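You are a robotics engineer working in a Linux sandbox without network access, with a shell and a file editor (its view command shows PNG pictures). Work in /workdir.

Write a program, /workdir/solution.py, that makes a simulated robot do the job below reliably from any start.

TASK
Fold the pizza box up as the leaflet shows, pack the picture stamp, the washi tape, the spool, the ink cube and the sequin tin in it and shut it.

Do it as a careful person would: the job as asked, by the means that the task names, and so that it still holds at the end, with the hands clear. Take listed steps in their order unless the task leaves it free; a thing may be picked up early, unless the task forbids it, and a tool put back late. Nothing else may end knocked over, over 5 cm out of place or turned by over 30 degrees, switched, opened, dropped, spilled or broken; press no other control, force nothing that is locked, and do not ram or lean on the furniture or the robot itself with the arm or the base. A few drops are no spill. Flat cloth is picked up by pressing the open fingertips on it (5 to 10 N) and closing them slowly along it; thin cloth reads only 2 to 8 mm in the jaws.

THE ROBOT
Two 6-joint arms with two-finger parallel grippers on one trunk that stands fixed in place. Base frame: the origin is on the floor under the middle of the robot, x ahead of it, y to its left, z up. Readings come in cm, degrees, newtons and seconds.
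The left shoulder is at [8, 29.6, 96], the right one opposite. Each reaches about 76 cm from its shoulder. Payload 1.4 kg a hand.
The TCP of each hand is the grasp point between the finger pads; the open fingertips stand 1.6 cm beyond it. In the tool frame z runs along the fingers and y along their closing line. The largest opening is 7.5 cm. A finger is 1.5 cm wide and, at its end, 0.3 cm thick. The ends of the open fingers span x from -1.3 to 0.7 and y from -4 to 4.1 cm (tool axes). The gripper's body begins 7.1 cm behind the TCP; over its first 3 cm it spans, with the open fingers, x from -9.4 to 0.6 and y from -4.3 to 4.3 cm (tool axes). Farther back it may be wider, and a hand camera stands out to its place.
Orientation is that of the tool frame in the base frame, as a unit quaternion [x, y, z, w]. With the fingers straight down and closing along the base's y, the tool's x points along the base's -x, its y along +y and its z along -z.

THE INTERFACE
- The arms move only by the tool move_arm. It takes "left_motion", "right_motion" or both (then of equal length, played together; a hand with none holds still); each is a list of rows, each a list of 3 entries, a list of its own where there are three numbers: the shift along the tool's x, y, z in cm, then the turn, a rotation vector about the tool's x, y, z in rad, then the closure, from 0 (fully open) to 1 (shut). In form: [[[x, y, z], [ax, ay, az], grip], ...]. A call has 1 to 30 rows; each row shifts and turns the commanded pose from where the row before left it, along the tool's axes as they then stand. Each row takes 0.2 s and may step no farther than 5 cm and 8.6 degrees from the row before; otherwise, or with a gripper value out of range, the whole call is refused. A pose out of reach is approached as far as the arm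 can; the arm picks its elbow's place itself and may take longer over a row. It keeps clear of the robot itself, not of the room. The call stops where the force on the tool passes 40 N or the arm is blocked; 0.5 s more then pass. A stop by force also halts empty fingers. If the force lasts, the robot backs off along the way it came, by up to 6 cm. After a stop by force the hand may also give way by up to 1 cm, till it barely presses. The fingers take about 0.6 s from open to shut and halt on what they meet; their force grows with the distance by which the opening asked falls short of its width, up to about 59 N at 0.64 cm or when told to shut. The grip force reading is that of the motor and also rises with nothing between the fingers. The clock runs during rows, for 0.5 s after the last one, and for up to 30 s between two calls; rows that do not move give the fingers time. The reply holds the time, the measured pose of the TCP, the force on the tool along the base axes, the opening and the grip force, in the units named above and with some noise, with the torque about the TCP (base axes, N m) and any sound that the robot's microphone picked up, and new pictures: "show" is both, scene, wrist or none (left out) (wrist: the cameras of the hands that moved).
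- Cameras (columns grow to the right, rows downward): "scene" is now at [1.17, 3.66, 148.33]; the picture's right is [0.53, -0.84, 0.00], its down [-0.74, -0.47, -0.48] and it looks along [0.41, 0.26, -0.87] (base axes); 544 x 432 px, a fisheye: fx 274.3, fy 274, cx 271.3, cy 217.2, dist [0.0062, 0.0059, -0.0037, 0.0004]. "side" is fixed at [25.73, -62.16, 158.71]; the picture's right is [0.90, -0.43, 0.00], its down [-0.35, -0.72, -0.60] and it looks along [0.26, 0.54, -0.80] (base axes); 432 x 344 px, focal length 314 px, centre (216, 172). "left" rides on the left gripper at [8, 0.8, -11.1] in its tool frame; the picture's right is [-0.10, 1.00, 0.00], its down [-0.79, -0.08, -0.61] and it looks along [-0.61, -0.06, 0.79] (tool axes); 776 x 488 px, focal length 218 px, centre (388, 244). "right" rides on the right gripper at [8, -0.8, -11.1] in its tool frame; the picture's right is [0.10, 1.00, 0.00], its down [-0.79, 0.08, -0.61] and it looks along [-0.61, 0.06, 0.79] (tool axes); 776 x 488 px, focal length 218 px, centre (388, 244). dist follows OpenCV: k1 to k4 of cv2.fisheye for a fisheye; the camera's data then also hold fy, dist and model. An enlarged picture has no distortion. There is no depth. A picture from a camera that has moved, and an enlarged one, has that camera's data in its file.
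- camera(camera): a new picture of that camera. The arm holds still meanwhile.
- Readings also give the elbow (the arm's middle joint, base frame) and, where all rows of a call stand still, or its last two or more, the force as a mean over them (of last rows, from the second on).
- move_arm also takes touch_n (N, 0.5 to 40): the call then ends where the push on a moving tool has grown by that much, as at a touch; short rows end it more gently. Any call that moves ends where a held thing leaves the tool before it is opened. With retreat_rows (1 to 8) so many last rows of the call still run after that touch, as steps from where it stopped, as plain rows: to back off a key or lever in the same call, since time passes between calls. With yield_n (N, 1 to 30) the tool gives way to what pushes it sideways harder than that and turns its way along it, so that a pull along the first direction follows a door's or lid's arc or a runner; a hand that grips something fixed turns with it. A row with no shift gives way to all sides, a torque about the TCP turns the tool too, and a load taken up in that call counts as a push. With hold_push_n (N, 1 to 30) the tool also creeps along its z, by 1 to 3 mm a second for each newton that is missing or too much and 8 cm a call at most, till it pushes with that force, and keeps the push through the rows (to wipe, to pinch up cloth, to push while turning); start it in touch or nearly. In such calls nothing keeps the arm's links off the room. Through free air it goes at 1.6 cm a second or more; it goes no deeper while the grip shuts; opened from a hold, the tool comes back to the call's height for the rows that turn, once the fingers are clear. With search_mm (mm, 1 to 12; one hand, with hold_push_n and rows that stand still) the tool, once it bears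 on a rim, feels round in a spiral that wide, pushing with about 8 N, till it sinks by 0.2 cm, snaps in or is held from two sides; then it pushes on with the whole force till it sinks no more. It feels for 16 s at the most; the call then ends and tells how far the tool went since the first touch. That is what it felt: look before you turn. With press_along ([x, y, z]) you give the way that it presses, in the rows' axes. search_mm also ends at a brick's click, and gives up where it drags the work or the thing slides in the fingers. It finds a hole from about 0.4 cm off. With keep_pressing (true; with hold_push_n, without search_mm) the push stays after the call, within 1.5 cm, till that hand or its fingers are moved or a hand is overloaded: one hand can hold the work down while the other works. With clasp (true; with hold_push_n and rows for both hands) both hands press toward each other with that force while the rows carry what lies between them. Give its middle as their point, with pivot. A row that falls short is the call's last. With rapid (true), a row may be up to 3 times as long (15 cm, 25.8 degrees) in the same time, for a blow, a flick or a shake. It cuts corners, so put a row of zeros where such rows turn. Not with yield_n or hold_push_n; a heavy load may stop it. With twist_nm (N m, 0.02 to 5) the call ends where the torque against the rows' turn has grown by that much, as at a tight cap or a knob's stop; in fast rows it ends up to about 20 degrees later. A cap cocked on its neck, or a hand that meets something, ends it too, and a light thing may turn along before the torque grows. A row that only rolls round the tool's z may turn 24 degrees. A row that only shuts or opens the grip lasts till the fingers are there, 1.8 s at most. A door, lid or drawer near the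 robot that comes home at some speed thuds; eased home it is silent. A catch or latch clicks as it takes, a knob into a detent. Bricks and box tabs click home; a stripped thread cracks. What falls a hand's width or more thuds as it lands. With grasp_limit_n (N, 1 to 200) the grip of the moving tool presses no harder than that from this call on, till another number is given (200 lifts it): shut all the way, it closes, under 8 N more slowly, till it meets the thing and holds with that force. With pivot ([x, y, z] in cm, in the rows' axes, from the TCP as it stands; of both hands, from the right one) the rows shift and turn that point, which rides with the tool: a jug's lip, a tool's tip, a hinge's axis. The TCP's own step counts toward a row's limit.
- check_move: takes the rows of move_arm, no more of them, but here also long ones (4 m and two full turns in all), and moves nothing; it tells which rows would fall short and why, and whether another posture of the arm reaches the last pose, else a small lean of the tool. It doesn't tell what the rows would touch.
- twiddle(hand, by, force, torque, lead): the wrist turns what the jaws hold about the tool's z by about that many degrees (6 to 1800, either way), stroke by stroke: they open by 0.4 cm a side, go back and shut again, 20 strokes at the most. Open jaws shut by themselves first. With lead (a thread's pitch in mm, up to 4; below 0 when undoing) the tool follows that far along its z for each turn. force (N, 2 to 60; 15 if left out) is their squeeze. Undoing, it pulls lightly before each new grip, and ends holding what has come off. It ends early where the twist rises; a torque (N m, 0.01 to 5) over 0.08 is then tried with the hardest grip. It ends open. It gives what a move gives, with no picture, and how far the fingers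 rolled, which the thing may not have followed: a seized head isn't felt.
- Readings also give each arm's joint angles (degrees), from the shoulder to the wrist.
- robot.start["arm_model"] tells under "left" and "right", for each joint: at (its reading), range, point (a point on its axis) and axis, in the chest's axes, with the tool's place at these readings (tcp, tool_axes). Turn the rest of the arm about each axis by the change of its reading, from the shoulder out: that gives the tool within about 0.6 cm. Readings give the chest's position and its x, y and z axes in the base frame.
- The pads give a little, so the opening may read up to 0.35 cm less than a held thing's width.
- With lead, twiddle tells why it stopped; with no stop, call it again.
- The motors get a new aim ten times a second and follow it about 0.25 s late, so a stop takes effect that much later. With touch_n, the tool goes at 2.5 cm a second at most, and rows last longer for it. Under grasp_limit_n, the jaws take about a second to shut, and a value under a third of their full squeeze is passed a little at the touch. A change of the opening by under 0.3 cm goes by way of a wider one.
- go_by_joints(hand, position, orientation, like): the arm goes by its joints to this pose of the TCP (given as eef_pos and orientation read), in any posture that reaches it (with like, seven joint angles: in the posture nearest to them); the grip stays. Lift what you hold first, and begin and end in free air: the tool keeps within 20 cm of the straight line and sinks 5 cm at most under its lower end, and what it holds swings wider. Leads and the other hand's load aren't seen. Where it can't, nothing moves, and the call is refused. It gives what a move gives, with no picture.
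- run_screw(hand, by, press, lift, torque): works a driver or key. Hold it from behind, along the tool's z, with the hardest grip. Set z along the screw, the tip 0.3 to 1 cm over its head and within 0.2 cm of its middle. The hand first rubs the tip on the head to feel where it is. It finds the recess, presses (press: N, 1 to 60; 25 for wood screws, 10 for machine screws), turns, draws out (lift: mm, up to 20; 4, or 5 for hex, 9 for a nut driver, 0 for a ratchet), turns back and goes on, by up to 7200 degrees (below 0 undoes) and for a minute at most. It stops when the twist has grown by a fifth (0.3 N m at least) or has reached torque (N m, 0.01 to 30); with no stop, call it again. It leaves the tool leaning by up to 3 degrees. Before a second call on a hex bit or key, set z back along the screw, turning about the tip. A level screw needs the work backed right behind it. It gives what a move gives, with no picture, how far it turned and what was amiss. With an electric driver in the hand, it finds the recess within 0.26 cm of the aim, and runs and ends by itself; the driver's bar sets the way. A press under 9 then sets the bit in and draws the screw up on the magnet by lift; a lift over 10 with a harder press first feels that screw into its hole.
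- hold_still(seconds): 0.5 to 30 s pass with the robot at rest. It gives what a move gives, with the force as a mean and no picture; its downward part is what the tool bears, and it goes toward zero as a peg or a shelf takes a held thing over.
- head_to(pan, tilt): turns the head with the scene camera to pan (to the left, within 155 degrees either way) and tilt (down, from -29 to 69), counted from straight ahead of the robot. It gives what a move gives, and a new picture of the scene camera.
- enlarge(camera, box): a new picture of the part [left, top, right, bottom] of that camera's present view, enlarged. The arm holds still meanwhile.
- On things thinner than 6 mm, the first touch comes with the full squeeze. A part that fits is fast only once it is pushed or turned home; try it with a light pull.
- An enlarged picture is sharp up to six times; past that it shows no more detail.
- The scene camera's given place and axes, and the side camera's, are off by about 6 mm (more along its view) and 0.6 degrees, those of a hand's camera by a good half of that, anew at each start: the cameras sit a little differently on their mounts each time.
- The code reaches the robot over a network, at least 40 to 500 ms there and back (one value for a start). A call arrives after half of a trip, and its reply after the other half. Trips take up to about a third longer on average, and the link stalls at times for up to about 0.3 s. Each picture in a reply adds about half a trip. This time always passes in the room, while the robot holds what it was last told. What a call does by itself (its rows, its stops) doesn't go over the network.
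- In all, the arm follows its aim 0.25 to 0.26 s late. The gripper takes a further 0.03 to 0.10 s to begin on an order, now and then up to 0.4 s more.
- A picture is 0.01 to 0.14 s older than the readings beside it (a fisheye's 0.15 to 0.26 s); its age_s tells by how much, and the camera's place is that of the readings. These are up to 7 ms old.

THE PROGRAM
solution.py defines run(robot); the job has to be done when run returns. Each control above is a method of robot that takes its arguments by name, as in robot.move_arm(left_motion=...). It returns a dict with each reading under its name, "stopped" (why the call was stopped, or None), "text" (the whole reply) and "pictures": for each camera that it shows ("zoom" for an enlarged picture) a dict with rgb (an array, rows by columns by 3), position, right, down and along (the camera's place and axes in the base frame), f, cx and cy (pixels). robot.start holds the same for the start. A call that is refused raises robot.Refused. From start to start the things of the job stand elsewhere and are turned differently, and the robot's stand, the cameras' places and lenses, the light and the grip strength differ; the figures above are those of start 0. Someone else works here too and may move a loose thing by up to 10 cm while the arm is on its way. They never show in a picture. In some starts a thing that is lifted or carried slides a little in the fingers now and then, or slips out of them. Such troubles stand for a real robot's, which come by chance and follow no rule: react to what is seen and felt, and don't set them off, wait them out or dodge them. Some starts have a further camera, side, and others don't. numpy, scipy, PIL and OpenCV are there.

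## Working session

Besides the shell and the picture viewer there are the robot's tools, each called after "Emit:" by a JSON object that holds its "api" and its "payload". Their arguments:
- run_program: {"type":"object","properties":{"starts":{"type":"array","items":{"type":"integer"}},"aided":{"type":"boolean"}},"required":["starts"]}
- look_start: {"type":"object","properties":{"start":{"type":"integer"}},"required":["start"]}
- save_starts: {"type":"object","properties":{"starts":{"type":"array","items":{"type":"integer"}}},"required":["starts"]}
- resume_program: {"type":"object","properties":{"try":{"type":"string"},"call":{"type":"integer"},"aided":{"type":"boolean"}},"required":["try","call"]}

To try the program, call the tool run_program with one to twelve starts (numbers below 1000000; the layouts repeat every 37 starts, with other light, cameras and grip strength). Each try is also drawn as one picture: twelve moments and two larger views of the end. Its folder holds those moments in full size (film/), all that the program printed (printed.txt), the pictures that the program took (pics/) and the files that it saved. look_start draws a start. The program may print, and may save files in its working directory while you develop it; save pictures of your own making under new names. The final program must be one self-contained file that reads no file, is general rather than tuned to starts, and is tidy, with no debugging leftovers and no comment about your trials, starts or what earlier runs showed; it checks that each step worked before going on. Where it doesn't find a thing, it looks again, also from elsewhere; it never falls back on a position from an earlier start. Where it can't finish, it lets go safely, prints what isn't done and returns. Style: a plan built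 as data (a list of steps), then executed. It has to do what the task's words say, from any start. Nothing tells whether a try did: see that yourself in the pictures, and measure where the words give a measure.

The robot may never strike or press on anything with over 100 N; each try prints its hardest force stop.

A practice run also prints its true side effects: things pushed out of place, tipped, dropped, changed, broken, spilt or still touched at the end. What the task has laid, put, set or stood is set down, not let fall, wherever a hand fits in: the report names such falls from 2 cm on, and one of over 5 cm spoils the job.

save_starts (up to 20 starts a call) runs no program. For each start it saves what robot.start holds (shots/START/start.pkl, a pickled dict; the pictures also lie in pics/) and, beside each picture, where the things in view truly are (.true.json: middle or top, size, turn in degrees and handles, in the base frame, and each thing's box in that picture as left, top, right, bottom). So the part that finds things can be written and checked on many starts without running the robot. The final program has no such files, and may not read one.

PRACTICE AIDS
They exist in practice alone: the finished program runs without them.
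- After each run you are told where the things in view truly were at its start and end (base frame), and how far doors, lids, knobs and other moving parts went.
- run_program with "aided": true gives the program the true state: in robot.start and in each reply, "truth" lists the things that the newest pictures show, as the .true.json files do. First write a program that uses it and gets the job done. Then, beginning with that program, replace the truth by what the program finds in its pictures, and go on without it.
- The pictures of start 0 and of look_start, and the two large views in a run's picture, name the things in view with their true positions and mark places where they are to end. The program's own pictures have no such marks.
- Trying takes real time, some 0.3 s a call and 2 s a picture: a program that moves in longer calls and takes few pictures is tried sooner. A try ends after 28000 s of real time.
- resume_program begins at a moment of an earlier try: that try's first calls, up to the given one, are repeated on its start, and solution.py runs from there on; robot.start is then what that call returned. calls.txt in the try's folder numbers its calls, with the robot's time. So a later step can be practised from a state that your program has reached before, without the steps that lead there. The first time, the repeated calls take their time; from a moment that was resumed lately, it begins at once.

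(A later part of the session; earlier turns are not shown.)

```bash
cd /workdir && cat src/d_arm.py src/h_lid.py
```

```text
# The arms. A pose is that of the point midway between the fingertips.

TIP = vec(0, 0, 1.6)
CAMERA = vec(8.5, 0, -13)
WIDEST = 7.5
JOINTS = [0, 1, 3, 4, 5, 6]
STIFFNESS = vec(250, 280, 300, 20, 17, 12)  # N m per radian


class Trouble(Exception):
    """A step could not be done."""


class Blocked(Trouble):
    """An arm could not get to its place."""


class Stopped(Exception):
    """A move was stopped, and the attempt has to be broken off."""


def hand_turn(yaw, lean=0.0, lean_to=0.0):
    """Fingers down and the hand's back facing yaw, then leant so that the tips lead toward lean_to."""
    return spin(np.cross(toward(lean_to), Z) * lean) @ spin(Z * yaw) @ DOWN


class Arm:
    """One arm: its kinematics, its last command, and how far it truly lies from its readings."""

    def __init__(self, name, start):
        model = start["arm_model"][name]
        self.name = name
        self.zero, self.range, self.axes = (np.array(model[k])[JOINTS] for k in ("at", "range", "axis"))
        self.pivots = np.array(model["point"])[JOINTS] + start["chest position"]
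        self.zero_turn = Rotation.from_matrix(np.array(model["tool_axes"]).T).as_matrix()
        self.zero_tip = np.array(model["tcp"]) + start["chest position"] + self.zero_turn @ TIP
        wrist = self.pivots[5] + self.axes[5] * ((self.pivots[4] - self.pivots[5]) @ self.axes[5])
        self.wrist = (wrist - self.zero_tip) @ self.zero_turn
        self.links = np.diff(np.vstack([self.pivots[:4], wrist]) @ (toward(self.bearing(wrist)) + 1j * Z))
        self.zero_posture = self.posture(self.zero_tip, self.zero_turn)
        self.signs = np.sign(wrap(self.posture(*self.forward(self.zero + 1)[:2]) - self.zero_posture))
        self.error, self.errors, self.mount = np.zeros(6), [], None
        self.read(start)
        self.command = (self.tip, self.turn, self.width)

    def read(self, reply):
        self.turn = Rotation.from_quat(reply[self.name + "_orientation"]).as_matrix()
        self.tip = reply[self.name + "_eef_pos"] + self.turn @ TIP
        self.width = reply[self.name + "_width"]
        self.squeeze = reply[self.name + "_grasp_force"]
        self.force = np.array(reply[self.name + "_contact_force"])
        self.joints = np.array(reply[self.name + "_joint angles"])[JOINTS]

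    def true(self, tip, turn):
        return tip + self.error[:3], spin(self.error[3:]) @ turn

    def as_read(self, tip, turn):
        return tip - self.error[:3], spin(-self.error[3:]) @ turn

    def bearing(self, point):
        return heading(point - self.pivots[0])

    def forward(self, joints):
        turn, shift, pivots, axes = np.eye(3), np.zeros(3), [], []
        for pivot, axis, change in zip(self.pivots, self.axes, joints - self.zero):
            pivots.append(turn @ pivot + shift)
            axes.append(turn @ axis)
            step = spin(axes[-1] * change)
            turn, shift = step @ turn, step @ (shift - pivots[-1]) + pivots[-1]
        return turn @ self.zero_tip + shift, turn @ self.zero_turn, np.array(pivots), np.array(axes)

    def posture(self, tip, turn):
        """The six angles that the links make at given poses; nan where these are out of reach."""
        wrist = tip + turn @ self.wrist - self.pivots[0]
        out = unit(wrist * (1, 1, 0))
        across, fingers = np.cross(Z, out), turn[..., 2]
        hand = np.angle((fingers * out).sum(-1) + 1j * fingers[..., 2])
        shoulder, upper, fore, last = self.links
        span = (wrist * out).sum(-1) + 1j * wrist[..., 2] - shoulder - abs(last) * np.exp(1j * hand)
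        bend = (abs(span) ** 2 - abs(upper) ** 2 - abs(fore) ** 2) / (2 * abs(upper * fore))
        elbow = -np.arccos(np.where(abs(bend) < 1, bend, np.nan))
        rise = np.angle(span / (abs(upper) + abs(fore) * np.exp(1j * np.nan_to_num(elbow))))
        axle = np.cross(fingers, across)
        roll = np.arctan2((axle * turn[..., 1]).sum(-1), (axle * turn[..., 0]).sum(-1))
        return np.degrees(np.stack([np.arctan2(out[..., 1], out[..., 0]), rise, elbow, hand - rise - elbow,
                                    np.arcsin((fingers * across).sum(-1).clip(-1, 1)), roll], -1))

    def solve(self, tip, turn):
        """Joint angles for poses, and their least distance from a limit (below 0: out of reach)."""
        middle = self.range.mean(1)
        joints = middle + wrap(self.zero + self.signs * (self.posture(tip, turn) - self.zero_posture) - middle)
        margin = (self.range[:, 1] - middle - abs(joints - middle) - (0, 0, 27, 0, 0, 0)).min(-1)
        from_trunk = np.minimum((tip + turn @ self.wrist)[..., 0] - 23, (tip + turn @ CAMERA)[..., 0] - 19)
        return joints, np.nan_to_num(np.minimum(margin, 8 * from_trunk), nan=-60.0)

    def forearm(self, tip, turn):
        """Three points along the forearm at given poses."""
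        bearing, rise, elbow = np.exp(1j * np.radians(np.moveaxis(self.posture(tip, turn), -1, 0)[:3, ..., None]))
        shoulder, upper, fore, _ = self.links
        side = shoulder + rise * (abs(upper) + abs(fore) * elbow * vec(0.33, 0.66, 1))
        return self.pivots[0] + np.stack([side.real * bearing.real, side.real * bearing.imag, side.imag], -1)

    def raised(self, pose, height):
        """The pose lifted to at least this height, leant outward as far as the wrist needs for that."""
        tip = pose[0] + Z * max(0, height - pose[0][2])
        turns = [spin(np.cross(toward(self.bearing(tip)), Z) * lean) @ pose[1] for lean in range(0, 50, 7)]
        return tip, next((turn for turn in turns if self.solve(*self.as_read(tip, turn))[1] > 1), pose[1]), pose[2]

    def pointing(self, point, aside=0.0):
        """A pose from which the hand's camera has a clear view of a point on the table."""
        bearing = self.bearing(point)
        turns = [hand_turn(bearing + aside, lean, bearing) for lean in range(0, 61, 10)]
        poses = [(point - distance * turn[:, 2] + 4 * Z, turn, WIDEST) for distance in range(8, 45, 6) for turn in turns]
        return max(poses, key=lambda pose: min(4, self.solve(*pose[:2])[1]))

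    def pressing(self, pose, force, point=None):
        """The pose to command so that the soft arm rests at the given one, pushing at a point."""
        tip, turn, width = pose
        joints, margin = self.solve(tip, turn)
        _, _, pivots, axes = self.forward(joints if margin > -20 else self.joints)
        give = np.cross(axes, (tip if point is None else point) - pivots) @ force / 100 / STIFFNESS
        return tip + give @ np.cross(axes, tip - pivots), spin(np.degrees(give @ axes)) @ turn, width

    def view(self, pic):
        return dict(pic, position=pic["position"] + self.turn @ self.mount)


def find_mount(arm, pics):
    """How far the hand's camera sits from its given place, from where the open fingertips stay dark in all pictures."""
    pic = pics[-1]
    grey = np.max([cv2.GaussianBlur(one["rgb"].max(2), (0, 0), 1.2) for one in pics], 0)
    scale = pic["f"] / 14.6
    corners = [arm.tip + arm.turn @ vec(0.55, y, -0.05) for y in (-3.92, 3.92)]
    rays = []
    for corner in corners:
        u, v = project(pic, corner)
        left, top = max(0, int(u - 1.2 * scale)), max(0, int(v - 1.2 * scale))
        patch = grey[top:int(v + 1.6 * scale), left:int(u + 1.2 * scale)]
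        dark = patch < (np.percentile(patch, 3) + np.percentile(patch, 65)) / 2
        _, labels, stats, _ = cv2.connectedComponentsWithStats(
            cv2.morphologyEx(dark.astype(np.uint8), cv2.MORPH_OPEN, np.ones((5, 5))))
        if len(stats) < 2:
            return None
        rows, columns = np.nonzero(labels == 1 + stats[1:, 4].argmax())
        rays.append(ray(pic, left + columns[rows < rows.min() + 0.08 * scale].mean(), top + rows.min() - 1))
    depths = np.linalg.lstsq(np.c_[-rays[0], rays[1]], corners[1] - corners[0], rcond=None)[0]
    eyes = [corner - depth * r for corner, depth, r in zip(corners, depths, rays)]
    mount = arm.turn.T @ (np.mean(eyes, 0) - pic["position"])
    return mount if np.linalg.norm(eyes[0] - eyes[1]) < 0.2 and np.linalg.norm(mount) < 1.5 else None


class Body:
    """The robot's moves, in true poses."""

    def __init__(self, robot):
        self.robot = robot
        self.left, self.right = self.arms = [Arm(name, robot.start) for name in ("left", "right")]
        self.reply = robot.start
        self.clicks = self.stops = 0

    def note(self, reply):
        self.reply = reply
        self.clicks += str(reply.get("heard")).count("click")
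        for arm in self.arms:
            arm.read(reply)

    def move_both(self, paths, pace=3.0, swing=8.0, **options):
        """Moves arms through their lists of (tip, turn, opening), pace cm and swing degrees to a row."""
        rows, passed = {arm: [] for arm in paths}, {arm: [] for arm in paths}
        for poses in zip(*paths.values()):
            goals = {arm: (*arm.as_read(tip, turn), width) for arm, (tip, turn, width) in zip(paths, poses)}
            legs = {arm: (goal[0] - arm.command[0], unspin(arm.command[1].T @ goal[1])) for arm, goal in goals.items()}
            count = int(max(max(np.linalg.norm(s) / pace, np.linalg.norm(t) / swing) for s, t in legs.values())) + 1
            for arm, (shift, turning) in legs.items():
                tip, turn, width = arm.command
                step = spin(turning / count)
                for opening in np.linspace(width, goals[arm][2], count + 1)[1:]:
                    rows[arm].append([(turn.T @ shift / count + TIP - step @ TIP).tolist(),
                                      np.radians(turning / count).tolist(),
                                      float(np.clip(1 - opening / WIDEST, 0, 1))])
                    tip, turn = tip + shift / count, turn @ step
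                    passed[arm].append((*arm.true(tip, turn), opening))
                arm.command = goals[arm]
        for first in range(0, max(map(len, rows.values())), 30):
            self.note(self.robot.move_arm(
                **{arm.name + "_motion": rows[arm][first:first + 30] for arm in rows}, **options))
            if self.reply["stopped"] or "out of reach" in self.reply["text"]:
                for arm in rows:
                    arm.command = (arm.tip, arm.turn, arm.command[2])
                slipped = re.search(r"row (\d+).*held thing", self.reply["stopped"] or "")
                if slipped:
                    rest = {arm: poses[min(first + int(slipped[1]), len(poses) - 1):] for arm, poses in passed.items()}
                    for arm in rows:
                        arm.command = (arm.tip, arm.turn, rest[arm][0][2])
                    return self.move_both(rest, **options)
                self.stops += 1
                return False
        return True

    def move(self, arm, *poses, **options):
        return self.move_both({arm: poses}, **options)

    def wait(self, seconds):
        self.note(self.robot.hold_still(seconds=seconds))

    def hold_down(self, arm, force):
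        """Has an arm press straight down from where it is, and go on so until it is moved."""
        tip, turn, width = arm.command
        self.move(arm, *[(*arm.true(tip, turn), width)] * 10, hold_push_n=force, press_along=(-turn[2]).tolist(),
                  keep_pressing=True)
        arm.command = (arm.tip, arm.turn, width)

    def bear_down(self, arm, poses, force):
        """Presses at one pose after the other, until the push is felt."""
        for pose in poses:
            if not self.move(arm, arm.pressing(pose, force), pace=0.4) or arm.force[2] > -0.9 * force[2]:
                break

    def travel(self, arm, pose, height=TABLE + 9):
        """Goes up to a safe height, over by the joints' own way, and down to the pose."""
        here = (*arm.true(*arm.command[:2]), arm.command[2])
        rise, drop = arm.raised(here, height), arm.raised(pose, height)
        (first, ok), (last, _) = (arm.solve(*arm.as_read(*end[:2])) for end in (rise, drop))
        first = first if ok > -5 else arm.joints
        way = []
        for share in np.linspace(0, 1, int(np.nan_to_num(np.abs(last - first).max()) / 24) + 2)[1:-1]:
            way.append(arm.raised((*arm.true(*arm.forward(first + share * (last - first))[:2]), pose[2]), height))
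        arrived = self.move(arm, rise, *way, drop, pose, pace=4.5)
        if np.linalg.norm(arm.tip - arm.command[0]) > 0.6 or np.linalg.norm(unspin(arm.turn.T @ arm.command[1])) > 2:
            arm.command = (arm.tip, arm.turn, arm.command[2])
            arrived = self.move(arm, pose)
        return arrived


# The lid.


def swung(box, swing):
    """The box with its lid swung up from the table by this angle, shared out as the two creases take it."""
    lid = np.interp(swing, (12, 50, 100, 190), (0, 10, 10, 100))
    return box.but({"back": swing - lid, "lid": lid})


def swing_of(box):
    return box["back"] + box["lid"]


class LiftLid(Task):
    """Lifts the lid and the back wall off the table by a wing, which pivots between the fingertips."""

    name = "back wall"
    HIGHEST = 54

    def done(self, job):
        return swing_of(job.box) > 8

    def grip(self, box, key, swing, z=0.0, width=0.0):
        hand, flip, pitch = key
        tip = swung(box, swing).point(7.69 if hand == "right" else -7.69, 25, 2.6, "lid")
        return tip + Z * z, Pinch(box, f"{hand} wing", 0, flip, pitch, 0).upright, width

    def ways(self, box):
        ways, now = [], swing_of(box)
        for key in product(("right", "left"), (1, -1), (0, 12, 25, 35)):
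            poses = [self.grip(box, key, now, 6, WIDEST), *(self.grip(box, key, s) for s in (now, 30, self.HIGHEST))]
            if not clashes(raised_edges(swung(box, self.HIGHEST), f"{key[0]} wing"), poses[-1]):
                ways.append(Way(key, poses, 0.1 * key[2]))
        return steadied(ways, clamps(box, (0, 22, 36)))

    def attempt(self, job, arm, key):
        box, body, now, rest = job.box, job.body, swing_of(job.box), 20
        body.move(arm, self.grip(box, key, now, 4, 3), self.grip(box, key, now, 0, 3), grasp_limit_n=200)
        body.move(arm, *[self.grip(box, key, now)] * 8, grasp_limit_n=9)
        body.move(arm, *(self.grip(box, key, swing) for swing in np.linspace(now, self.HIGHEST, 7)), pace=0.8)
        body.wait(8)
        body.move(arm, *(self.grip(box, key, swing) for swing in np.linspace(self.HIGHEST, rest, 6)), pace=1)
        body.move(arm, *[self.grip(box, key, rest, 0, 2.5)] * 4, self.grip(box, key, rest, 6, 2.5))
        job.expect({"back": rest - 4, "lid": 0})


class ShutLid(Task):
    """Slips the fingers under the lid's end and swings it over, while the other hand holds the front wall.

    Then one finger keeps the lid down and the other backs the box, and the hand at the front tucks the flap in.
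    """

    name = "lid"

    def done(self, job):
        return swing_of(job.box) > 168 and job.box["flap"] > 80

    @staticmethod
    def reaching(box, pinch):
        """The poses that bring the fingers behind the lid, wherever it rests."""
        if swing_of(box) > 55:
            x, z = pinch.place(box.point(0, 26.5, 0, "lid"))
            return [pinch.middle(x + gap, z + gap, -42, 0) for gap in (5, 2, 0.5)]
        x, z = pinch.place(box.point(0, 30.07, 0, "lid"))
        return [pinch.middle(*at, -42, 0) for at in ((x + 2.5, z + 6), (x + 2, max(0.3, z - 6)), (x - 1.5, max(0.3, z - 6)))]

    @staticmethod
    def behind(box, pinch, swing):
        """The pose that has pushed the lid this far."""
        if swing < 62:
            x, z = pinch.place(swung(box, swing).point(0, 30.07, 0, "lid"))
            return pinch.middle(x - 3.5 * cos(62) + 0.3, z - 3.5 * sin(62), -42, 0)
        return pinch.middle(*pinch.place(swung(box, swing).point(0, 26.5, -0.2, "lid")), -42, 0)

    @staticmethod
    def rise(swing):
        """How far above the hinge the rear hand's finger meets the lid."""
        return -5.8 * sin(swing) / cos(swing)

    @staticmethod
    def backing(pinch, rise, gap=-0.6):
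        """The pose with one fingertip on the lid and the other behind the back wall."""
        return pinch.outer(CARD / 2 + gap, 0.5 + rise, -37)

    @staticmethod
    def tucking(box, pinch, swing, flap, gap=0.0):
        x, z = pinch.place(swung(box, swing).but({"flap": flap}).point(0, 32.5, -0.3 - gap, "flap"))
        return pinch.middle(x, z, -35, 0)

    @staticmethod
    def stopping(pinch):
        return pinch.outer(0.15, 4.1, -45, 2.3)

    @staticmethod
    def watching(pinch):
        return pinch.middle(7, 12, -35, WIDEST)

    def ways(self, box):
        def poses(pinch):
            return [*self.reaching(box, pinch)[:2], *(self.behind(box, pinch, swing) for swing in (60, 90)),
                    *(self.backing(pinch, rise) for rise in (11, 0))]

        rests = []
        for rest in clamps(box, (0, 22, 36)):
            if rest.key[:2] == ("front", 0):
                pinch = Pinch(box, *rest.key)
                rests.append(rest._replace(poses=[*rest.poses, self.stopping(pinch), self.watching(pinch),
                                                  self.tucking(box, pinch, 171, 105)]))
        return steadied(pinch_ways(box, "back", (0,), poses, NAMES), rests, 5)

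    def attempt(self, job, arm, key):
        helper, rest = job.other(arm), job.resting[1]
        try:
            self.tuck(job, arm, helper, rest, *self.swing_over(job, arm, key, helper, rest))
        except Stopped:
            job.expect({"back": 20, "lid": 0}, 3, 6)
        tip, turn = arm.true(arm.tip, arm.turn)
        away = Pinch(job.box, "back", *key).out
        job.body.move(arm, *((tip + up * Z + out * away, turn, WIDEST) for up, out in ((1.5, 1), (5, 13))), pace=1)
        job.body.move(helper, self.watching(Pinch(job.box, *rest)), pace=1)
        job.expect({"back": 55, "lid": 55})
        job.expect({"back": 88, "lid": 90, "flap": 90})

    @staticmethod
    def confirm(job, helper, swing, **others):
        """The lid's swing as the front hand sees it."""
        job.expect({"back": 88, "lid": swing - 88, **others})
        if not job.look(helper, stay=True) or abs(swing_of(job.box) - swing) > 16:
            raise Stopped
        return swing_of(job.box)

    def swing_over(self, job, arm, key, helper, rest):
        """Brings the lid down to ajar. Tells the rear hand's crease and rise."""
        box, move = job.box, job.body.move
        back, front = Pinch(box, "back", *key), Pinch(box, *rest)
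        swings = np.linspace(swing_of(box) + 5, max(90, swing_of(box)), 9)
        move(arm, *self.reaching(box, back)[1:], *(self.behind(box, back, swing) for swing in swings), pace=0.9)
        job.resting = None
        move(helper, *(front.outer(0.15, *pose) for pose in ((3.2, 0, 1.3), (3.6, -4, 3.4), (4.1, -32, 3.4))),
             self.stopping(front), pace=0.4)
        move(arm, self.backing(back, 11, 0.5), self.backing(back, 3.4, 0.5), pace=0.6)
        rise = 3.4 + 0.85 * (self.rise(150) - self.rise(self.confirm(job, helper, 143)))
        move(arm, self.backing(back, rise, 0.5), self.backing(back, rise, -1), pace=0.4)
        return back, rise

    def tuck(self, job, arm, helper, rest, back, rise):
        """Pushes the flap in till its edge is seen to clear the front wall, and draws it down behind that."""
        body, front = job.body, Pinch(job.box, *rest)
        body.move(helper, front.outer(4.5, 4.5, -45, 2.3), front.middle(4.5, 10, -35, 0))
        swing = self.confirm(job, helper, 155)
        box, front, sunk = job.box, Pinch(job.box, *rest), self.rise(swing) - rise
        body.move(helper, self.tucking(box, front, swing, box["flap"], 2))
        body.move(helper, *(self.tucking(box, front, swing, flap) for flap in np.linspace(box["flap"], 106, 5)), pace=0.5)
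        tip, turn, _ = self.tucking(box, front, 159, 110)
        body.move_both({arm: [self.backing(back, self.rise(157) - sunk)], helper: [(tip, turn, 0)]}, pace=0.4)
        for _ in range(5):
            self.confirm(job, helper, 160, flap=98)
            x, z = Pinch(job.box, *rest).place(job.box.point(0, 34.25, 0, "flap"))
            if x < -1.1:
                break
            tip = tip - front.out * min(1, 0.9 * (x + 1.5)) + Z * np.clip(6 - z, -1, 1)
            body.move(helper, (tip, turn, 0), pace=0.3)
        else:
            raise Stopped
        tip = tip - Z * (z - 4)
        body.move_both({arm: [self.backing(back, self.rise(167) - sunk)], helper: [(tip, turn, 0)]}, pace=0.4)
        for rise in self.rise(168) - sunk - np.arange(0, 1.5, 0.25):
            if not body.move(arm, self.backing(back, rise)) or arm.force[2] > 8:
                break
        body.move_both({arm: [self.backing(back, rise - 0.3)], helper: [(tip + 2.5 * front.out + 0.3 * Z, turn, 0)]}, pace=0.5)
        body.move(helper, front.middle(2, 9, -35, 0))
        self.confirm(job, helper, 172, flap=95)
        if job.box["flap"] < 80:
            raise Stopped
        body.move(helper, front.middle(-2.8, 9.5, -35, 0), *[front.middle(-2.8, 5.1, -35, 0)] * 8 * PAUSE, pace=0.7)

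    def check(self, job, arm, way):
        job.look(job.other(arm))


class PressRidge(Task):
    """Presses on the front wall, so that its tabs end at the bottom of their slots."""

    name = "front wall"

    def __init__(self):
        self.pressed = False

    def done(self, job):
        if swing_of(job.box) < 155:
            raise Trouble("the lid has sprung open again")
        return self.pressed

    @staticmethod
    def over(box, key, z):
        yaw, lean = key
        return box.point(0, -8.4, z + 0.4 * sin(lean)), hand_turn(box["yaw"] + yaw, lean, box["yaw"] + yaw), WIDEST

    def ways(self, box):
        return [Way(key, [self.over(box, key, z) for z in (12, 5)], 0.2 * key[1]) for key in product((90, -90), (0, 12))]

    def attempt(self, job, arm, key):
        box, body = job.box, job.body
        body.move(arm, self.over(box, key, 8), self.over(box, key, 5.9), pace=1)
        body.bear_down(arm, [self.over(box, key, z) for z in np.arange(5.7, 3.3, -0.3)], -20 * Z)
        body.wait(10)
        body.move(arm, self.over(box, key, 7), pace=0.5)
        self.pressed = True
```

```bash
cd /workdir && cat src/a_geom.py src/b_model.py src/c_fit.py; cat e0.py src/x_dbg.py
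```

```text
import re
from collections import namedtuple
from itertools import product

import cv2
import numpy as np
from scipy.spatial.transform import Rotation

# Geometry. Lengths are in cm, angles in degrees.

X, Y, Z = np.eye(3)
DOWN = np.diag([-1.0, 1.0, -1.0])
TABLE = 74.0
CARD = 0.28
BOARD = np.array([15.0, 27.0])
BOARD_TOP = TABLE + 0.8


def vec(*numbers):
    return np.array(numbers, float)


def sin(angle):
    return np.sin(np.radians(angle))


def cos(angle):
    return np.cos(np.radians(angle))


def wrap(angle):
    return (angle + 180) % 360 - 180


def heading(v):
    return float(np.degrees(np.arctan2(v[1], v[0])))


def toward(angle):
    return vec(cos(angle), sin(angle), 0)


def unit(v):
    return v / (np.linalg.norm(v, axis=-1, keepdims=True) + 1e-12)


def spin(turn):
    """Rotation matrix of a rotation vector given in degrees."""
    return cv2.Rodrigues(np.radians(np.asarray(turn, float)))[0]


def unspin(matrix):
    return np.degrees(Rotation.from_matrix(matrix).as_rotvec())


def project(pic, points):
    d = np.asarray(points, float) - pic["position"]
    x, y, z = d @ pic["right"], d @ pic["down"], d @ pic["along"]
    if pic.get("model") == "fisheye":
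        r = np.hypot(x, y) + 1e-9
        t = np.arctan2(r, z)
        s = t * (1 + sum(k * t ** (2 * i + 2) for i, k in enumerate(pic["dist"]))) / r
        return np.stack([pic["cx"] + pic["f"] * x * s, pic["cy"] + pic["fy"] * y * s], -1)
    z = np.maximum(z, 1e-3)
    return np.stack([pic["cx"] + pic["f"] * x / z, pic["cy"] + pic["f"] * y / z], -1)


def ray(pic, u, v):
    return unit(pic["along"] + (pic["right"] * (u - pic["cx"]) + pic["down"] * (v - pic["cy"])) / pic["f"])


def sample(image, uv):
    uv = np.clip(uv, -1e4, 1e4).astype(np.float32)
    return cv2.remap(image, uv[..., 0], uv[..., 1], cv2.INTER_LINEAR)


def shifted(pic, about, error):
    """The picture with its camera shifted by error[:3] and turned about a point by error[3:]."""
    turn = spin(error[3:])
    out = dict(pic, position=about + error[:3] + turn @ (pic["position"] - about))
    out.update({axis: turn @ pic[axis] for axis in ("right", "down", "along")})
    return out


# The box. In its own frame the origin is under the middle of the floor and y points to the lid.


def mirrored(half):
    return half + [(-x, y) for x, y in reversed(half)]


def cut_blank():
    """Each panel as name: (parent, a point of its crease, direction away from it, outline)."""
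    panels = {
        "floor": (None, (0, 0), (0, 1), mirrored([(8.15, -8.65), (8.15, 8.67)])),
        "front": ("floor", (0, -8.65), (0, -1), mirrored([(8.22, -13.78), (8.22, -8.65)])),
        "top": ("front", (0, -13.78), (0, -1), mirrored([(7.85, -14.44), (7.85, -13.78)])),
        "inner": ("top", (0, -14.44), (0, -1), mirrored([(7.55, -19.35), (7.85, -14.44)])),
        "back": ("floor", (0, 8.67), (0, 1), mirrored([(8.17, 8.67), (8.17, 13.78)])),
        "lid": ("back", (0, 13.78), (0, 1), mirrored([(7.69, 13.78), (7.69, 30.07)])),
        "flap": ("lid", (0, 30.07), (0, 1), mirrored([(7.15, 30.07), (6.0, 34.25)])),
    }
    right = {
        "side": ("floor", (8.15, 0), (1, 0), [(8.15, -8.31), (13.28, -8.31), (13.28, 8.31), (8.15, 8.31)]),
        "front ear": ("side", (10.8, -8.31), (0, -1),
                      [(8.55, -14.25), (12.12, -14.25), (13.08, -12.4), (13.08, -8.31), (8.55, -8.31)]),
        "back ear": ("side", (10.8, 8.31), (0, 1),
                     [(8.55, 8.31), (13.08, 8.31), (13.08, 12.25), (12.12, 14.15), (8.55, 14.15)]),
        "wing": ("lid", (7.69, 23.4), (1, 0),
                 [(7.69, 14.45), (8.5, 14.65), (9.5, 15.35), (10.6, 16.6), (11.97, 19.1), (11.97, 27.75),
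                  (7.69, 29.3)]),
    }
    for prefix, s in (("right ", 1), ("left ", -1)):
        for name, (parent, at, out, outline) in right.items():
            panels[prefix + name] = (prefix + parent if parent in right else parent, (s * at[0], at[1]),
                                     (s * out[0], out[1]), [(s * x, y) for x, y in outline[::s]])
    return {name: (parent, vec(*at, CARD / 2), vec(*out, 0), np.array(outline))
            for name, (parent, at, out, outline) in panels.items()}


PANELS = cut_blank()
TAB = 0.3
NAMES = list(PANELS)
CREASES = NAMES[1:]
MIDDLES = np.array([(*outline.mean(0), CARD / 2) for *_, outline in PANELS.values()])


def hanging_on(creases):
    """The numbers of the panels that move with any of these creases."""
    found = []
    for name in NAMES:
        if name in creases or PANELS[name][0] in found:
            found.append(name)
    return [NAMES.index(name) for name in found]


def inside(outline, xy, margin=0.0):
    along = unit(np.roll(outline, -1, 0) - outline)
    outward = np.c_[along[:, 1], -along[:, 0]]
    return (xy @ outward.T - (outline * outward).sum(1) < margin).all(-1)


def edge_marks():
    """Points along all edges: place, outward direction, panel, and the panel beyond it or -1."""
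    marks = []
    for i, name in enumerate(NAMES):
        outline = PANELS[name][3]
        edges = list(zip(outline, np.roll(outline, -1, 0)))
        if name == "floor":
            for x in (-6.35, 2.7):
                slot = np.array([(x, -8.28), (x, -7.78), (x + 3.65, -7.78), (x + 3.65, -8.28)])
                edges += list(zip(slot, np.roll(slot, -1, 0)))
        for a, b in edges:
            count = max(1, int(np.linalg.norm(b - a) / 0.6))
            out = unit(vec(b[1] - a[1], a[0] - b[0]))
            for t in (np.arange(count) + 0.5) / count:
                p = a + t * (b - a)
                if name == "inner" and out[1] < -0.9 and 2.9 < abs(p[0]) < 6.2:
                    p += TAB * out
                beyond = [j for j, n in enumerate(NAMES) if j != i and inside(PANELS[n][3], p + 0.1 * out)]
                marks.append((vec(*p, CARD / 2), vec(*out, 0), i, beyond[0] if beyond else -1))
    return [np.array(column) for column in zip(*marks)]


MARK_AT, MARK_OUT, MARK_PANEL, MARK_BEYOND = edge_marks()


class Box(dict):
    """The box's place (x, y, yaw) and the angle of each crease."""

    def but(self, changes):
        return Box({**self, **changes})

    def frames(self):
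        """For each panel, the turn and shift that take its points from the flat blank to the room."""
        frames = {"floor": (spin(Z * self["yaw"]), vec(self["x"], self["y"], TABLE))}
        for name in CREASES:
            parent, at, out, _ = PANELS[name]
            turn, shift = frames[parent]
            fold = spin(vec(out[1], -out[0], 0) * self[name])
            frames[name] = (turn @ fold, shift + turn @ (at - fold @ at))
        return frames

    def point(self, x, y, z=0.0, panel="floor"):
        turn, shift = self.frames()[panel]
        return turn @ vec(x, y, z) + shift

    def way(self, x, y, z=0.0, panel="floor"):
        return self.frames()[panel][0] @ vec(x, y, z)

    def local(self, point):
        turn, shift = self.frames()["floor"]
        return (point - shift) @ turn

    def carry(self, flat, panels):
        turns, shifts = (np.array(column)[panels] for column in zip(*self.frames().values()))
        return np.einsum("nij,nj->ni", turns, flat) + shifts

    def crossings(self, eye, points, margin=0.0):
        """How far beyond each point the ray from the eye meets each panel; nan where it misses."""
        rays = points - eye
        found = []
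        for name, (turn, shift) in self.frames().items():
            e, d = (eye - shift) @ turn, rays @ turn
            t = (CARD / 2 - e[2]) / (d[:, 2] + 1e-12)
            hit = inside(PANELS[name][3], e[:2] + t[:, None] * d[:, :2], margin) & (t > 0)
            found.append(np.where(hit, (t - 1) * np.linalg.norm(rays, axis=1), np.nan))
        return np.array(found).T


def flat_box(x, y, yaw):
    return Box(x=x, y=y, yaw=yaw, **{name: 0.0 for name in CREASES})


# Fitting the box's edges to pictures.


class Sight:
    """A picture made ready for fitting: where it shows card, where the dark robot, and where any edge."""

    def __init__(self, pic, box, room=None):
        self.pic = pic
        self.logs = np.log(cv2.GaussianBlur(pic["rgb"].astype(np.float32), (0, 0), 0.7) + 10)
        warmth, light = self.logs[..., 0] - self.logs[..., 2], self.logs[..., 1]
        on_card = (self.outline(box, pic) > 0) & (warmth > 0.3)
        card, lit = (np.median(warmth[on_card]), np.percentile(light[on_card], 80)) if on_card.any() else (0.55, 5)
        self.brown = np.clip((warmth - card + 0.27) / 0.12, -1, 1)
        dark = ((self.brown < 0) & (light < lit - 0.65)).astype(np.uint8)
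        self.free = 1 - cv2.dilate(cv2.erode(dark, np.ones((7, 7))), np.ones((13, 13))).astype(np.float32)
        self.gain = self.brown * self.free
        if room:
            rows, columns = np.indices(warmth.shape)[..., None]
            rays = ray(pic, columns, rows)
            points = pic["position"] + rays * (TABLE - pic["position"][2]) / np.minimum(rays[..., 2:], -1e-3)
            self.gain[~room.bare(points) & (self.gain > 0)] = 0

    @staticmethod
    def outline(box, camera):
        """The pixels that the box covers."""
        mask = np.zeros(camera["rgb"].shape[:2], np.uint8)
        points = box.carry(np.vstack([MARK_AT + Z * CARD / 2, MARK_AT - Z * CARD / 2]), np.tile(MARK_PANEL, 2))
        uv = (project(camera, points) * 4).round().astype(np.int32)
        ahead = np.where((points - camera["position"]) @ camera["along"] > 1, np.tile(MARK_PANEL, 2), -1)
        for panel in set(ahead) - {-1}:
            cv2.fillConvexPoly(mask, cv2.convexHull(uv[ahead == panel]), 1, shift=2)
        return mask

    def marks(self, box, camera):
        """The edge marks in view: flat place, panel, normal in the picture, weight, and whether card lies beyond."""
        eye, middle = camera["position"], box.carry(MARK_AT, MARK_PANEL)
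        face, cut = (((box.carry(MARK_AT + way, MARK_PANEL) - middle) * (eye - middle)).sum(1) for way in (Z, MARK_OUT))
        bend = np.array([0.0] + [box[name] for name in CREASES])[np.maximum(MARK_PANEL, MARK_BEYOND)]
        border, rim = np.sign(face)[:, None] * CARD / 2, MARK_BEYOND < 0
        mitre = np.where(rim, 0, np.tan(np.radians(bend.clip(-90, 90) / 2)))[:, None] * MARK_OUT
        near, far = rim | (abs(bend) > 25), rim & (cut > 0)
        flat = np.vstack([(MARK_AT + border * (Z - mitre))[near], (MARK_AT - border * Z)[far]])
        out, panel = (np.concatenate([column[near], column[far]]) for column in (MARK_OUT, MARK_PANEL))
        points = box.carry(flat, panel)
        uv, ahead, inward = (project(camera, box.carry(flat + way, panel))
                             for way in (0, 0.1 * np.cross(Z, out), -0.1 * out))
        normal = unit((ahead - uv)[:, ::-1] * (1, -1))
        normal *= np.sign(((uv - inward) * normal).sum(1))[:, None]
        others = np.arange(len(NAMES)) != panel[:, None]
        hidden = ((box.crossings(eye, points, 0.05) < -0.3) & others).any(1)
        beside = points + 0.2 * (normal[:, :1] * camera["right"] + normal[:, 1:] * camera["down"])
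        on_card = (~np.isnan(box.crossings(eye, beside, 0.1)) & others).any(1)
        on_card[:near.sum()] |= far[near]
        keep = ~hidden & ((points - eye) @ camera["along"] > 2) & (sample(self.free, uv[None])[0] > 0.99)
        crowd = np.exp(-((uv[keep, None] - uv[keep]) ** 2).sum(-1) / 60).sum(1)
        return flat[keep], panel[keep], normal[keep], 1 / crowd, on_card[keep]

    def profiles(self, uv, normal, on_card, reach):
        """For each mark and each step along its normal, how much the picture looks like its edge (0 to 1)."""
        steps = np.arange(-reach - 3, reach + 4.0)[:, None]
        lines = [uv[:, None] + steps * normal[:, None] + k * normal[:, None, ::-1] * (1, -1) for k in (-3, -1, 1, 3)]
        logs = np.array([sample(self.logs, line) for line in lines])
        brown, free = (np.mean([sample(image, line) for line in lines], 0) for image in (self.brown, self.free))
        contrast = abs(logs[:, :, 4:-2] - logs[:, :, 2:-4]).max(-1).mean(0)
        edge = contrast ** 3 / (contrast ** 3 + 0.11 ** 3) * (0.75 + 0.25 * np.minimum(1, 2 * contrast))
        before, after = (brown[:, :-6] + brown[:, 1:-5]) / 2, (brown[:, 5:-1] + brown[:, 6:]) / 2
        suits = np.where(on_card[:, None], 0.45 + 0.3 * np.maximum(before, after), 0.5 + 0.3 * before - 0.2 * after)
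        return edge * suits * (free[:, 3:-3] > 0.99)

    def evidence(self, box, camera):
        """How well the picture bears the box out: card and edges where it has them count for it, else against."""
        flat, panel, normal, weight, on_card = self.marks(box, camera)
        if len(flat) < 12:
            return -50.0, {}
        found = self.profiles(project(camera, box.carry(flat, panel)), normal, on_card, 2).max(1)
        match = {NAMES[i]: np.average(found[panel == i] > 0.3, weights=weight[panel == i]) for i in set(panel)}
        match["all"] = np.average(found > 0.3, weights=weight)
        return 2.5 * weight @ (found - 0.33) + self.gain[self.outline(box, camera) > 0].sum() / 120, match


class Fit:
    """The box and the camera's error that explain a picture best, starting from what was known with its doubts."""

    def __init__(self, sight, box, about, error, doubt, loose):
        self.sight, self.base, self.about, self.names = sight, box, about, list(loose)
        self.known = np.r_[error, [box[name] for name in loose]]
        self.doubt = np.maximum(np.r_[doubt, list(loose.values())], 1e-3)
        self.values = self.known.copy()
        self.chance = np.random.default_rng(0)

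    def state(self, values):
        return self.base.but(dict(zip(self.names, values[6:]))), shifted(self.sight.pic, self.about, values[:6])

    def surprise(self, values):
        return np.minimum(5 * np.log1p(((values - self.known) / self.doubt) ** 2 / 9), 45 / self.doubt).sum(-1)

    def worth(self, values):
        return self.sight.evidence(*self.state(values))[0] - self.surprise(values)

    def settle(self, values, spread, without=()):
        """Lets many guesses, spread around the values, slide onto the nearest edges, and returns the best."""
        marks = self.sight.marks(*self.state(values))
        flat, panel, normal, weight, on_card = (column[~np.isin(marks[1], hanging_on(without))] for column in marks)
        if len(flat) < 12:
            return values

        def pixels(guess):
            box, camera = self.state(guess)
            return project(camera, box.carry(flat, panel))

        uv, reach = pixels(values), 60 if spread > 0.5 else 16
        slope = np.array([((pixels(values + 0.01 * e) - uv) * normal).sum(1) / 0.01 for e in np.eye(len(values))])
        profiles = self.sight.profiles(uv, normal, on_card, reach).astype(np.float32)
        peaks = profiles * (profiles >= cv2.dilate(profiles, np.ones((1, 3))))
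        steps, rows = np.arange(-reach, reach + 1), np.arange(len(uv))
        pairs = (slope[:, None] * slope).reshape(-1, len(uv))
        guesses = values + spread * self.doubt * self.chance.normal(size=(1500 if spread > 0.5 else 30, len(values)))
< truncated lines 332-401 >
...ip,turn=arm.turn,before=arm.error,errors=list(arm.errors[-20:]),arm=arm.name,call=len(LOG),width=arm.width,joints=arm.joints,room=dict(vars(job.room),barred=set()),
           mounts={a.name:a.mount for a in job.body.arms},both={a.name:a.error for a in job.body.arms},resting=job.resting and (job.resting[0].name,*job.resting[1:]),commands={a.name:a.command for a in job.body.arms},clicks=job.body.clicks,goods=dict(job.goods))
    out=box,e,m=_glance(job,arm);r=job.robot.last;T=r.get('truth',[]);K=known(T)
    DATA.append(dict(d,pic=jpg(arm.view(r['pictures'][arm.name])),box=dict(box),error=e,truth=T,match=m,n=CALLS[0]))
    ch=[k for k in box if abs(wrap(box[k]-LAST.get(k,0)))>(.9 if k in('x','y') else 3)]
    LAST.update({k:box[k] for k in ch})
    bad=[f'{k} {box[k]:.0f}!={K[k]:.0f}' for k in K if abs(box[k]-K[k])>6]
    if ch or bad or m.get('all',0)<.65: print(f" L{len(DATA)-1} c{CALLS[0]}/{len(LOG)} t{job.body.reply['clock']:.0f} {arm.name[0]} m{m.get('all',0):.1f}",short(' '.join([f'{k} {box[k]:.0f}' for k in ch]+bad)))
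    return out
Job.glance=glance
_sb=Job.shift_box
def sb(job,arm,way,goal):
    print('shift',arm.name,way.key,place_of(job.box).round(0),goal.round(0));_sb(job,arm,way,goal)
Job.shift_box=sb
class Counted:
    def __init__(s,r): s.r=r;s.start=r.start;s.Refused=r.Refused;patch(r)
    def __getattr__(s,n):
        def call(**k):
            CALLS[0]+=1;s.last=r=getattr(s.r,n)(**k)
            if n in('head_to','enlarge') or n=='camera' and KEEP[0]: PICS.append(dict(n=CALLS[0],call=n,args=k,truth=r.get('truth'),pic=jpg(list(r['pictures'].values())[0])))
            return r
        return call
KEEP=[0]
_spot=Pack.spot
def spot(s,pic,near,reach):
    f=_spot(s,pic,near,reach);T={t['name']:t for t in s.job.robot.last.get('truth',[])}
    PICS.append(dict(n=CALLS[0],call='spot',good=s.name,near=near,reach=reach,found=f,truth=T,pic=jpg(pic)))
    print(' spot',CALLS[0],s.name,f and f[0].round(1),f and s.name in T and (f[0]-T[s.name]['centre'])[:2].round(1));return f
Pack.spot=spot
def resumed(robot,d):
    job=Job(robot);job.box=Box(d['box']);job.room=Room(0,0,0);vars(job.room).update(d['room']);job.drift=(.3,.3,1);job.body.clicks=d['clicks'];job.goods=d['goods']
    for a in job.body.arms: a.mount=np.array(d['mounts'][a.name]);a.error=np.array(d['both'][a.name]);a.errors=[a.error]*3;a.command=tuple(map(np.array,d['commands'][a.name]))
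    if d['resting']: job.resting=(getattr(job.body,d['resting'][0]),d['resting'][1],tuple(map(np.array,d['resting'][2])))
    CALLS[0]=d['n'];return job
def steps(job,first,last=99):
    plan=make_plan()
    for t in plan[6][1]: t.job=job
    for i in range(first,min(last,len(plan))):
        job.work(plan[i][1],[t for _,l in plan[i+1:i+2] for t in l]);print('done',plan[i][0])
_run=run
def run(robot):
    try: main(Counted(robot))
    except Trouble as t: print('TROUBLE',t)
    except Exception: print(traceback.format_exc()[-900:])
    finally: flush()
_oh=Pack.overhang
def oh(s,arm,yaw,lean):
    o=_oh(s,arm,yaw,lean);print(' overhang',round(o@toward(yaw),2));return o
Pack.overhang=oh
import time,pickle
from PIL import Image
np.set_printoptions(precision=2,suppress=True,linewidth=170)
def tr(r):
    o=[]
    for t in r.get('truth',[]):
        n=t['name'].replace('pizza box','').strip().replace('right ','R').replace('left ','L').replace('front ','f').replace('back ','b').replace('lid w','w')
        if 'now' in t and abs(t['now'])>1.5: o.append(f"{n} {t['now']:.0f}")
        if n=='': o.append(f"{t['centre'][0]},{t['centre'][1]},{t['yaw']:.0f}"+(f" t{t['tilt']}" if t['tilt'] else ''))
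    return '; '.join(sorted(o))
TN={'front wall':'front','wall top':'top','inner wall':'inner','back wall':'back','lid flap':'flap','right lid wing':'right wing','left lid wing':'left wing'}
def tbox(r,box=None):
    box=box or flat_box(0,0,0);ch={}
    for t in r['truth']:
        n=t['name'].replace('pizza box','').strip()
        if n=='': ch.update(x=t['centre'][0],y=t['centre'][1],yaw=t['yaw'])
        elif 'now' in t: ch[TN.get(n,n)]=t['now']
    return box.but(ch)
def patch(robot):
    if 'arm_model' not in robot.start: robot.start['arm_model']=ARM_MODEL
def rep(b,arm,tag):
    print(tag,(arm.tip-arm.command[0]).round(1),arm.force.round(0),arm.width,b.reply[arm.name+'_grasp_force'],tr(b.reply),b.reply['stopped'] or '',*[l for l in b.reply['text'].split('\n') if 'sound' in l or 'click' in l or 'heard' in l])
ARM_MODEL= {'left': {'at': [11.4, 20.19, 0.0, 86.66, 73.43, 90.21, 11.26], 'range': [[-148.0, 173.0], [-88.0, 118.0], [0.0, 0.0], [2.0, 175.0], [-88.0, 88.0], [2.0, 178.0], [-118.0, 118.0]], 'point': [[6.0, 30.0, -4.09], [7.96, 29.6, 0.0], [7.96, 29.6, 0.0], [16.89, 27.8, 24.78], [41.58, 22.82, 23.42], [45.42, 22.05, 16.0], [41.53, 22.85, 12.49]], 'axis': [[0.0, 0.0, -1.0], [0.1977, 0.9803, 0.0], [0.0, 0.0, 0.0], [0.1977, 0.9803, 0.0], [0.1977, 0.9803, 0.0], [0.9802, -0.1977, -0.0049], [0.004, -0.0046, 1.0]], 'slides': [False, False, False, False, False, False, False], 'tcp': [37.08, 22.92, -0.59], 'tool_axes': [[-1.0, 0.0026, 0.004], [0.0026, 1.0, 0.0046], [-0.004, 0.0046, -1.0]]}, 'right': {'at': [45.01, 18.99, 0.0, 88.32, 72.58, 90.1, 44.83], 'range': [[-148.0, 173.0], [-88.0, 118.0], [0.0, 0.0], [2.0, 175.0], [-88.0, 88.0], [2.0, 178.0], [-118.0, 118.0]], 'point': [[6.0, -30.0, -4.09], [7.41, -28.58, 0.0], [7.41, -28.58, 0.0], [13.49, -22.51, 24.96], [31.29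, -4.71, 23.4], [34.09, -1.9, 16.01], [31.31, -4.7, 12.47]], 'axis': [[0.0, 0.0, 1.0], [-0.7072, 0.707, 0.0], [0.0, 0.0, 0.0], [-0.7072, 0.707, 0.0], [-0.7072, 0.707, 0.0], [-0.707, -0.7072, -0.002], [0.0027, 0.0001, -1.0]], 'slides': [False, False, False, False, False, False, False], 'tcp': [26.94, -4.71, -0.64], 'tool_axes': [[-1.0, -0.0031, -0.0027], [-0.0031, 1.0, 0.0001], [0.0027, 0.0001, -1.0]]}}
```

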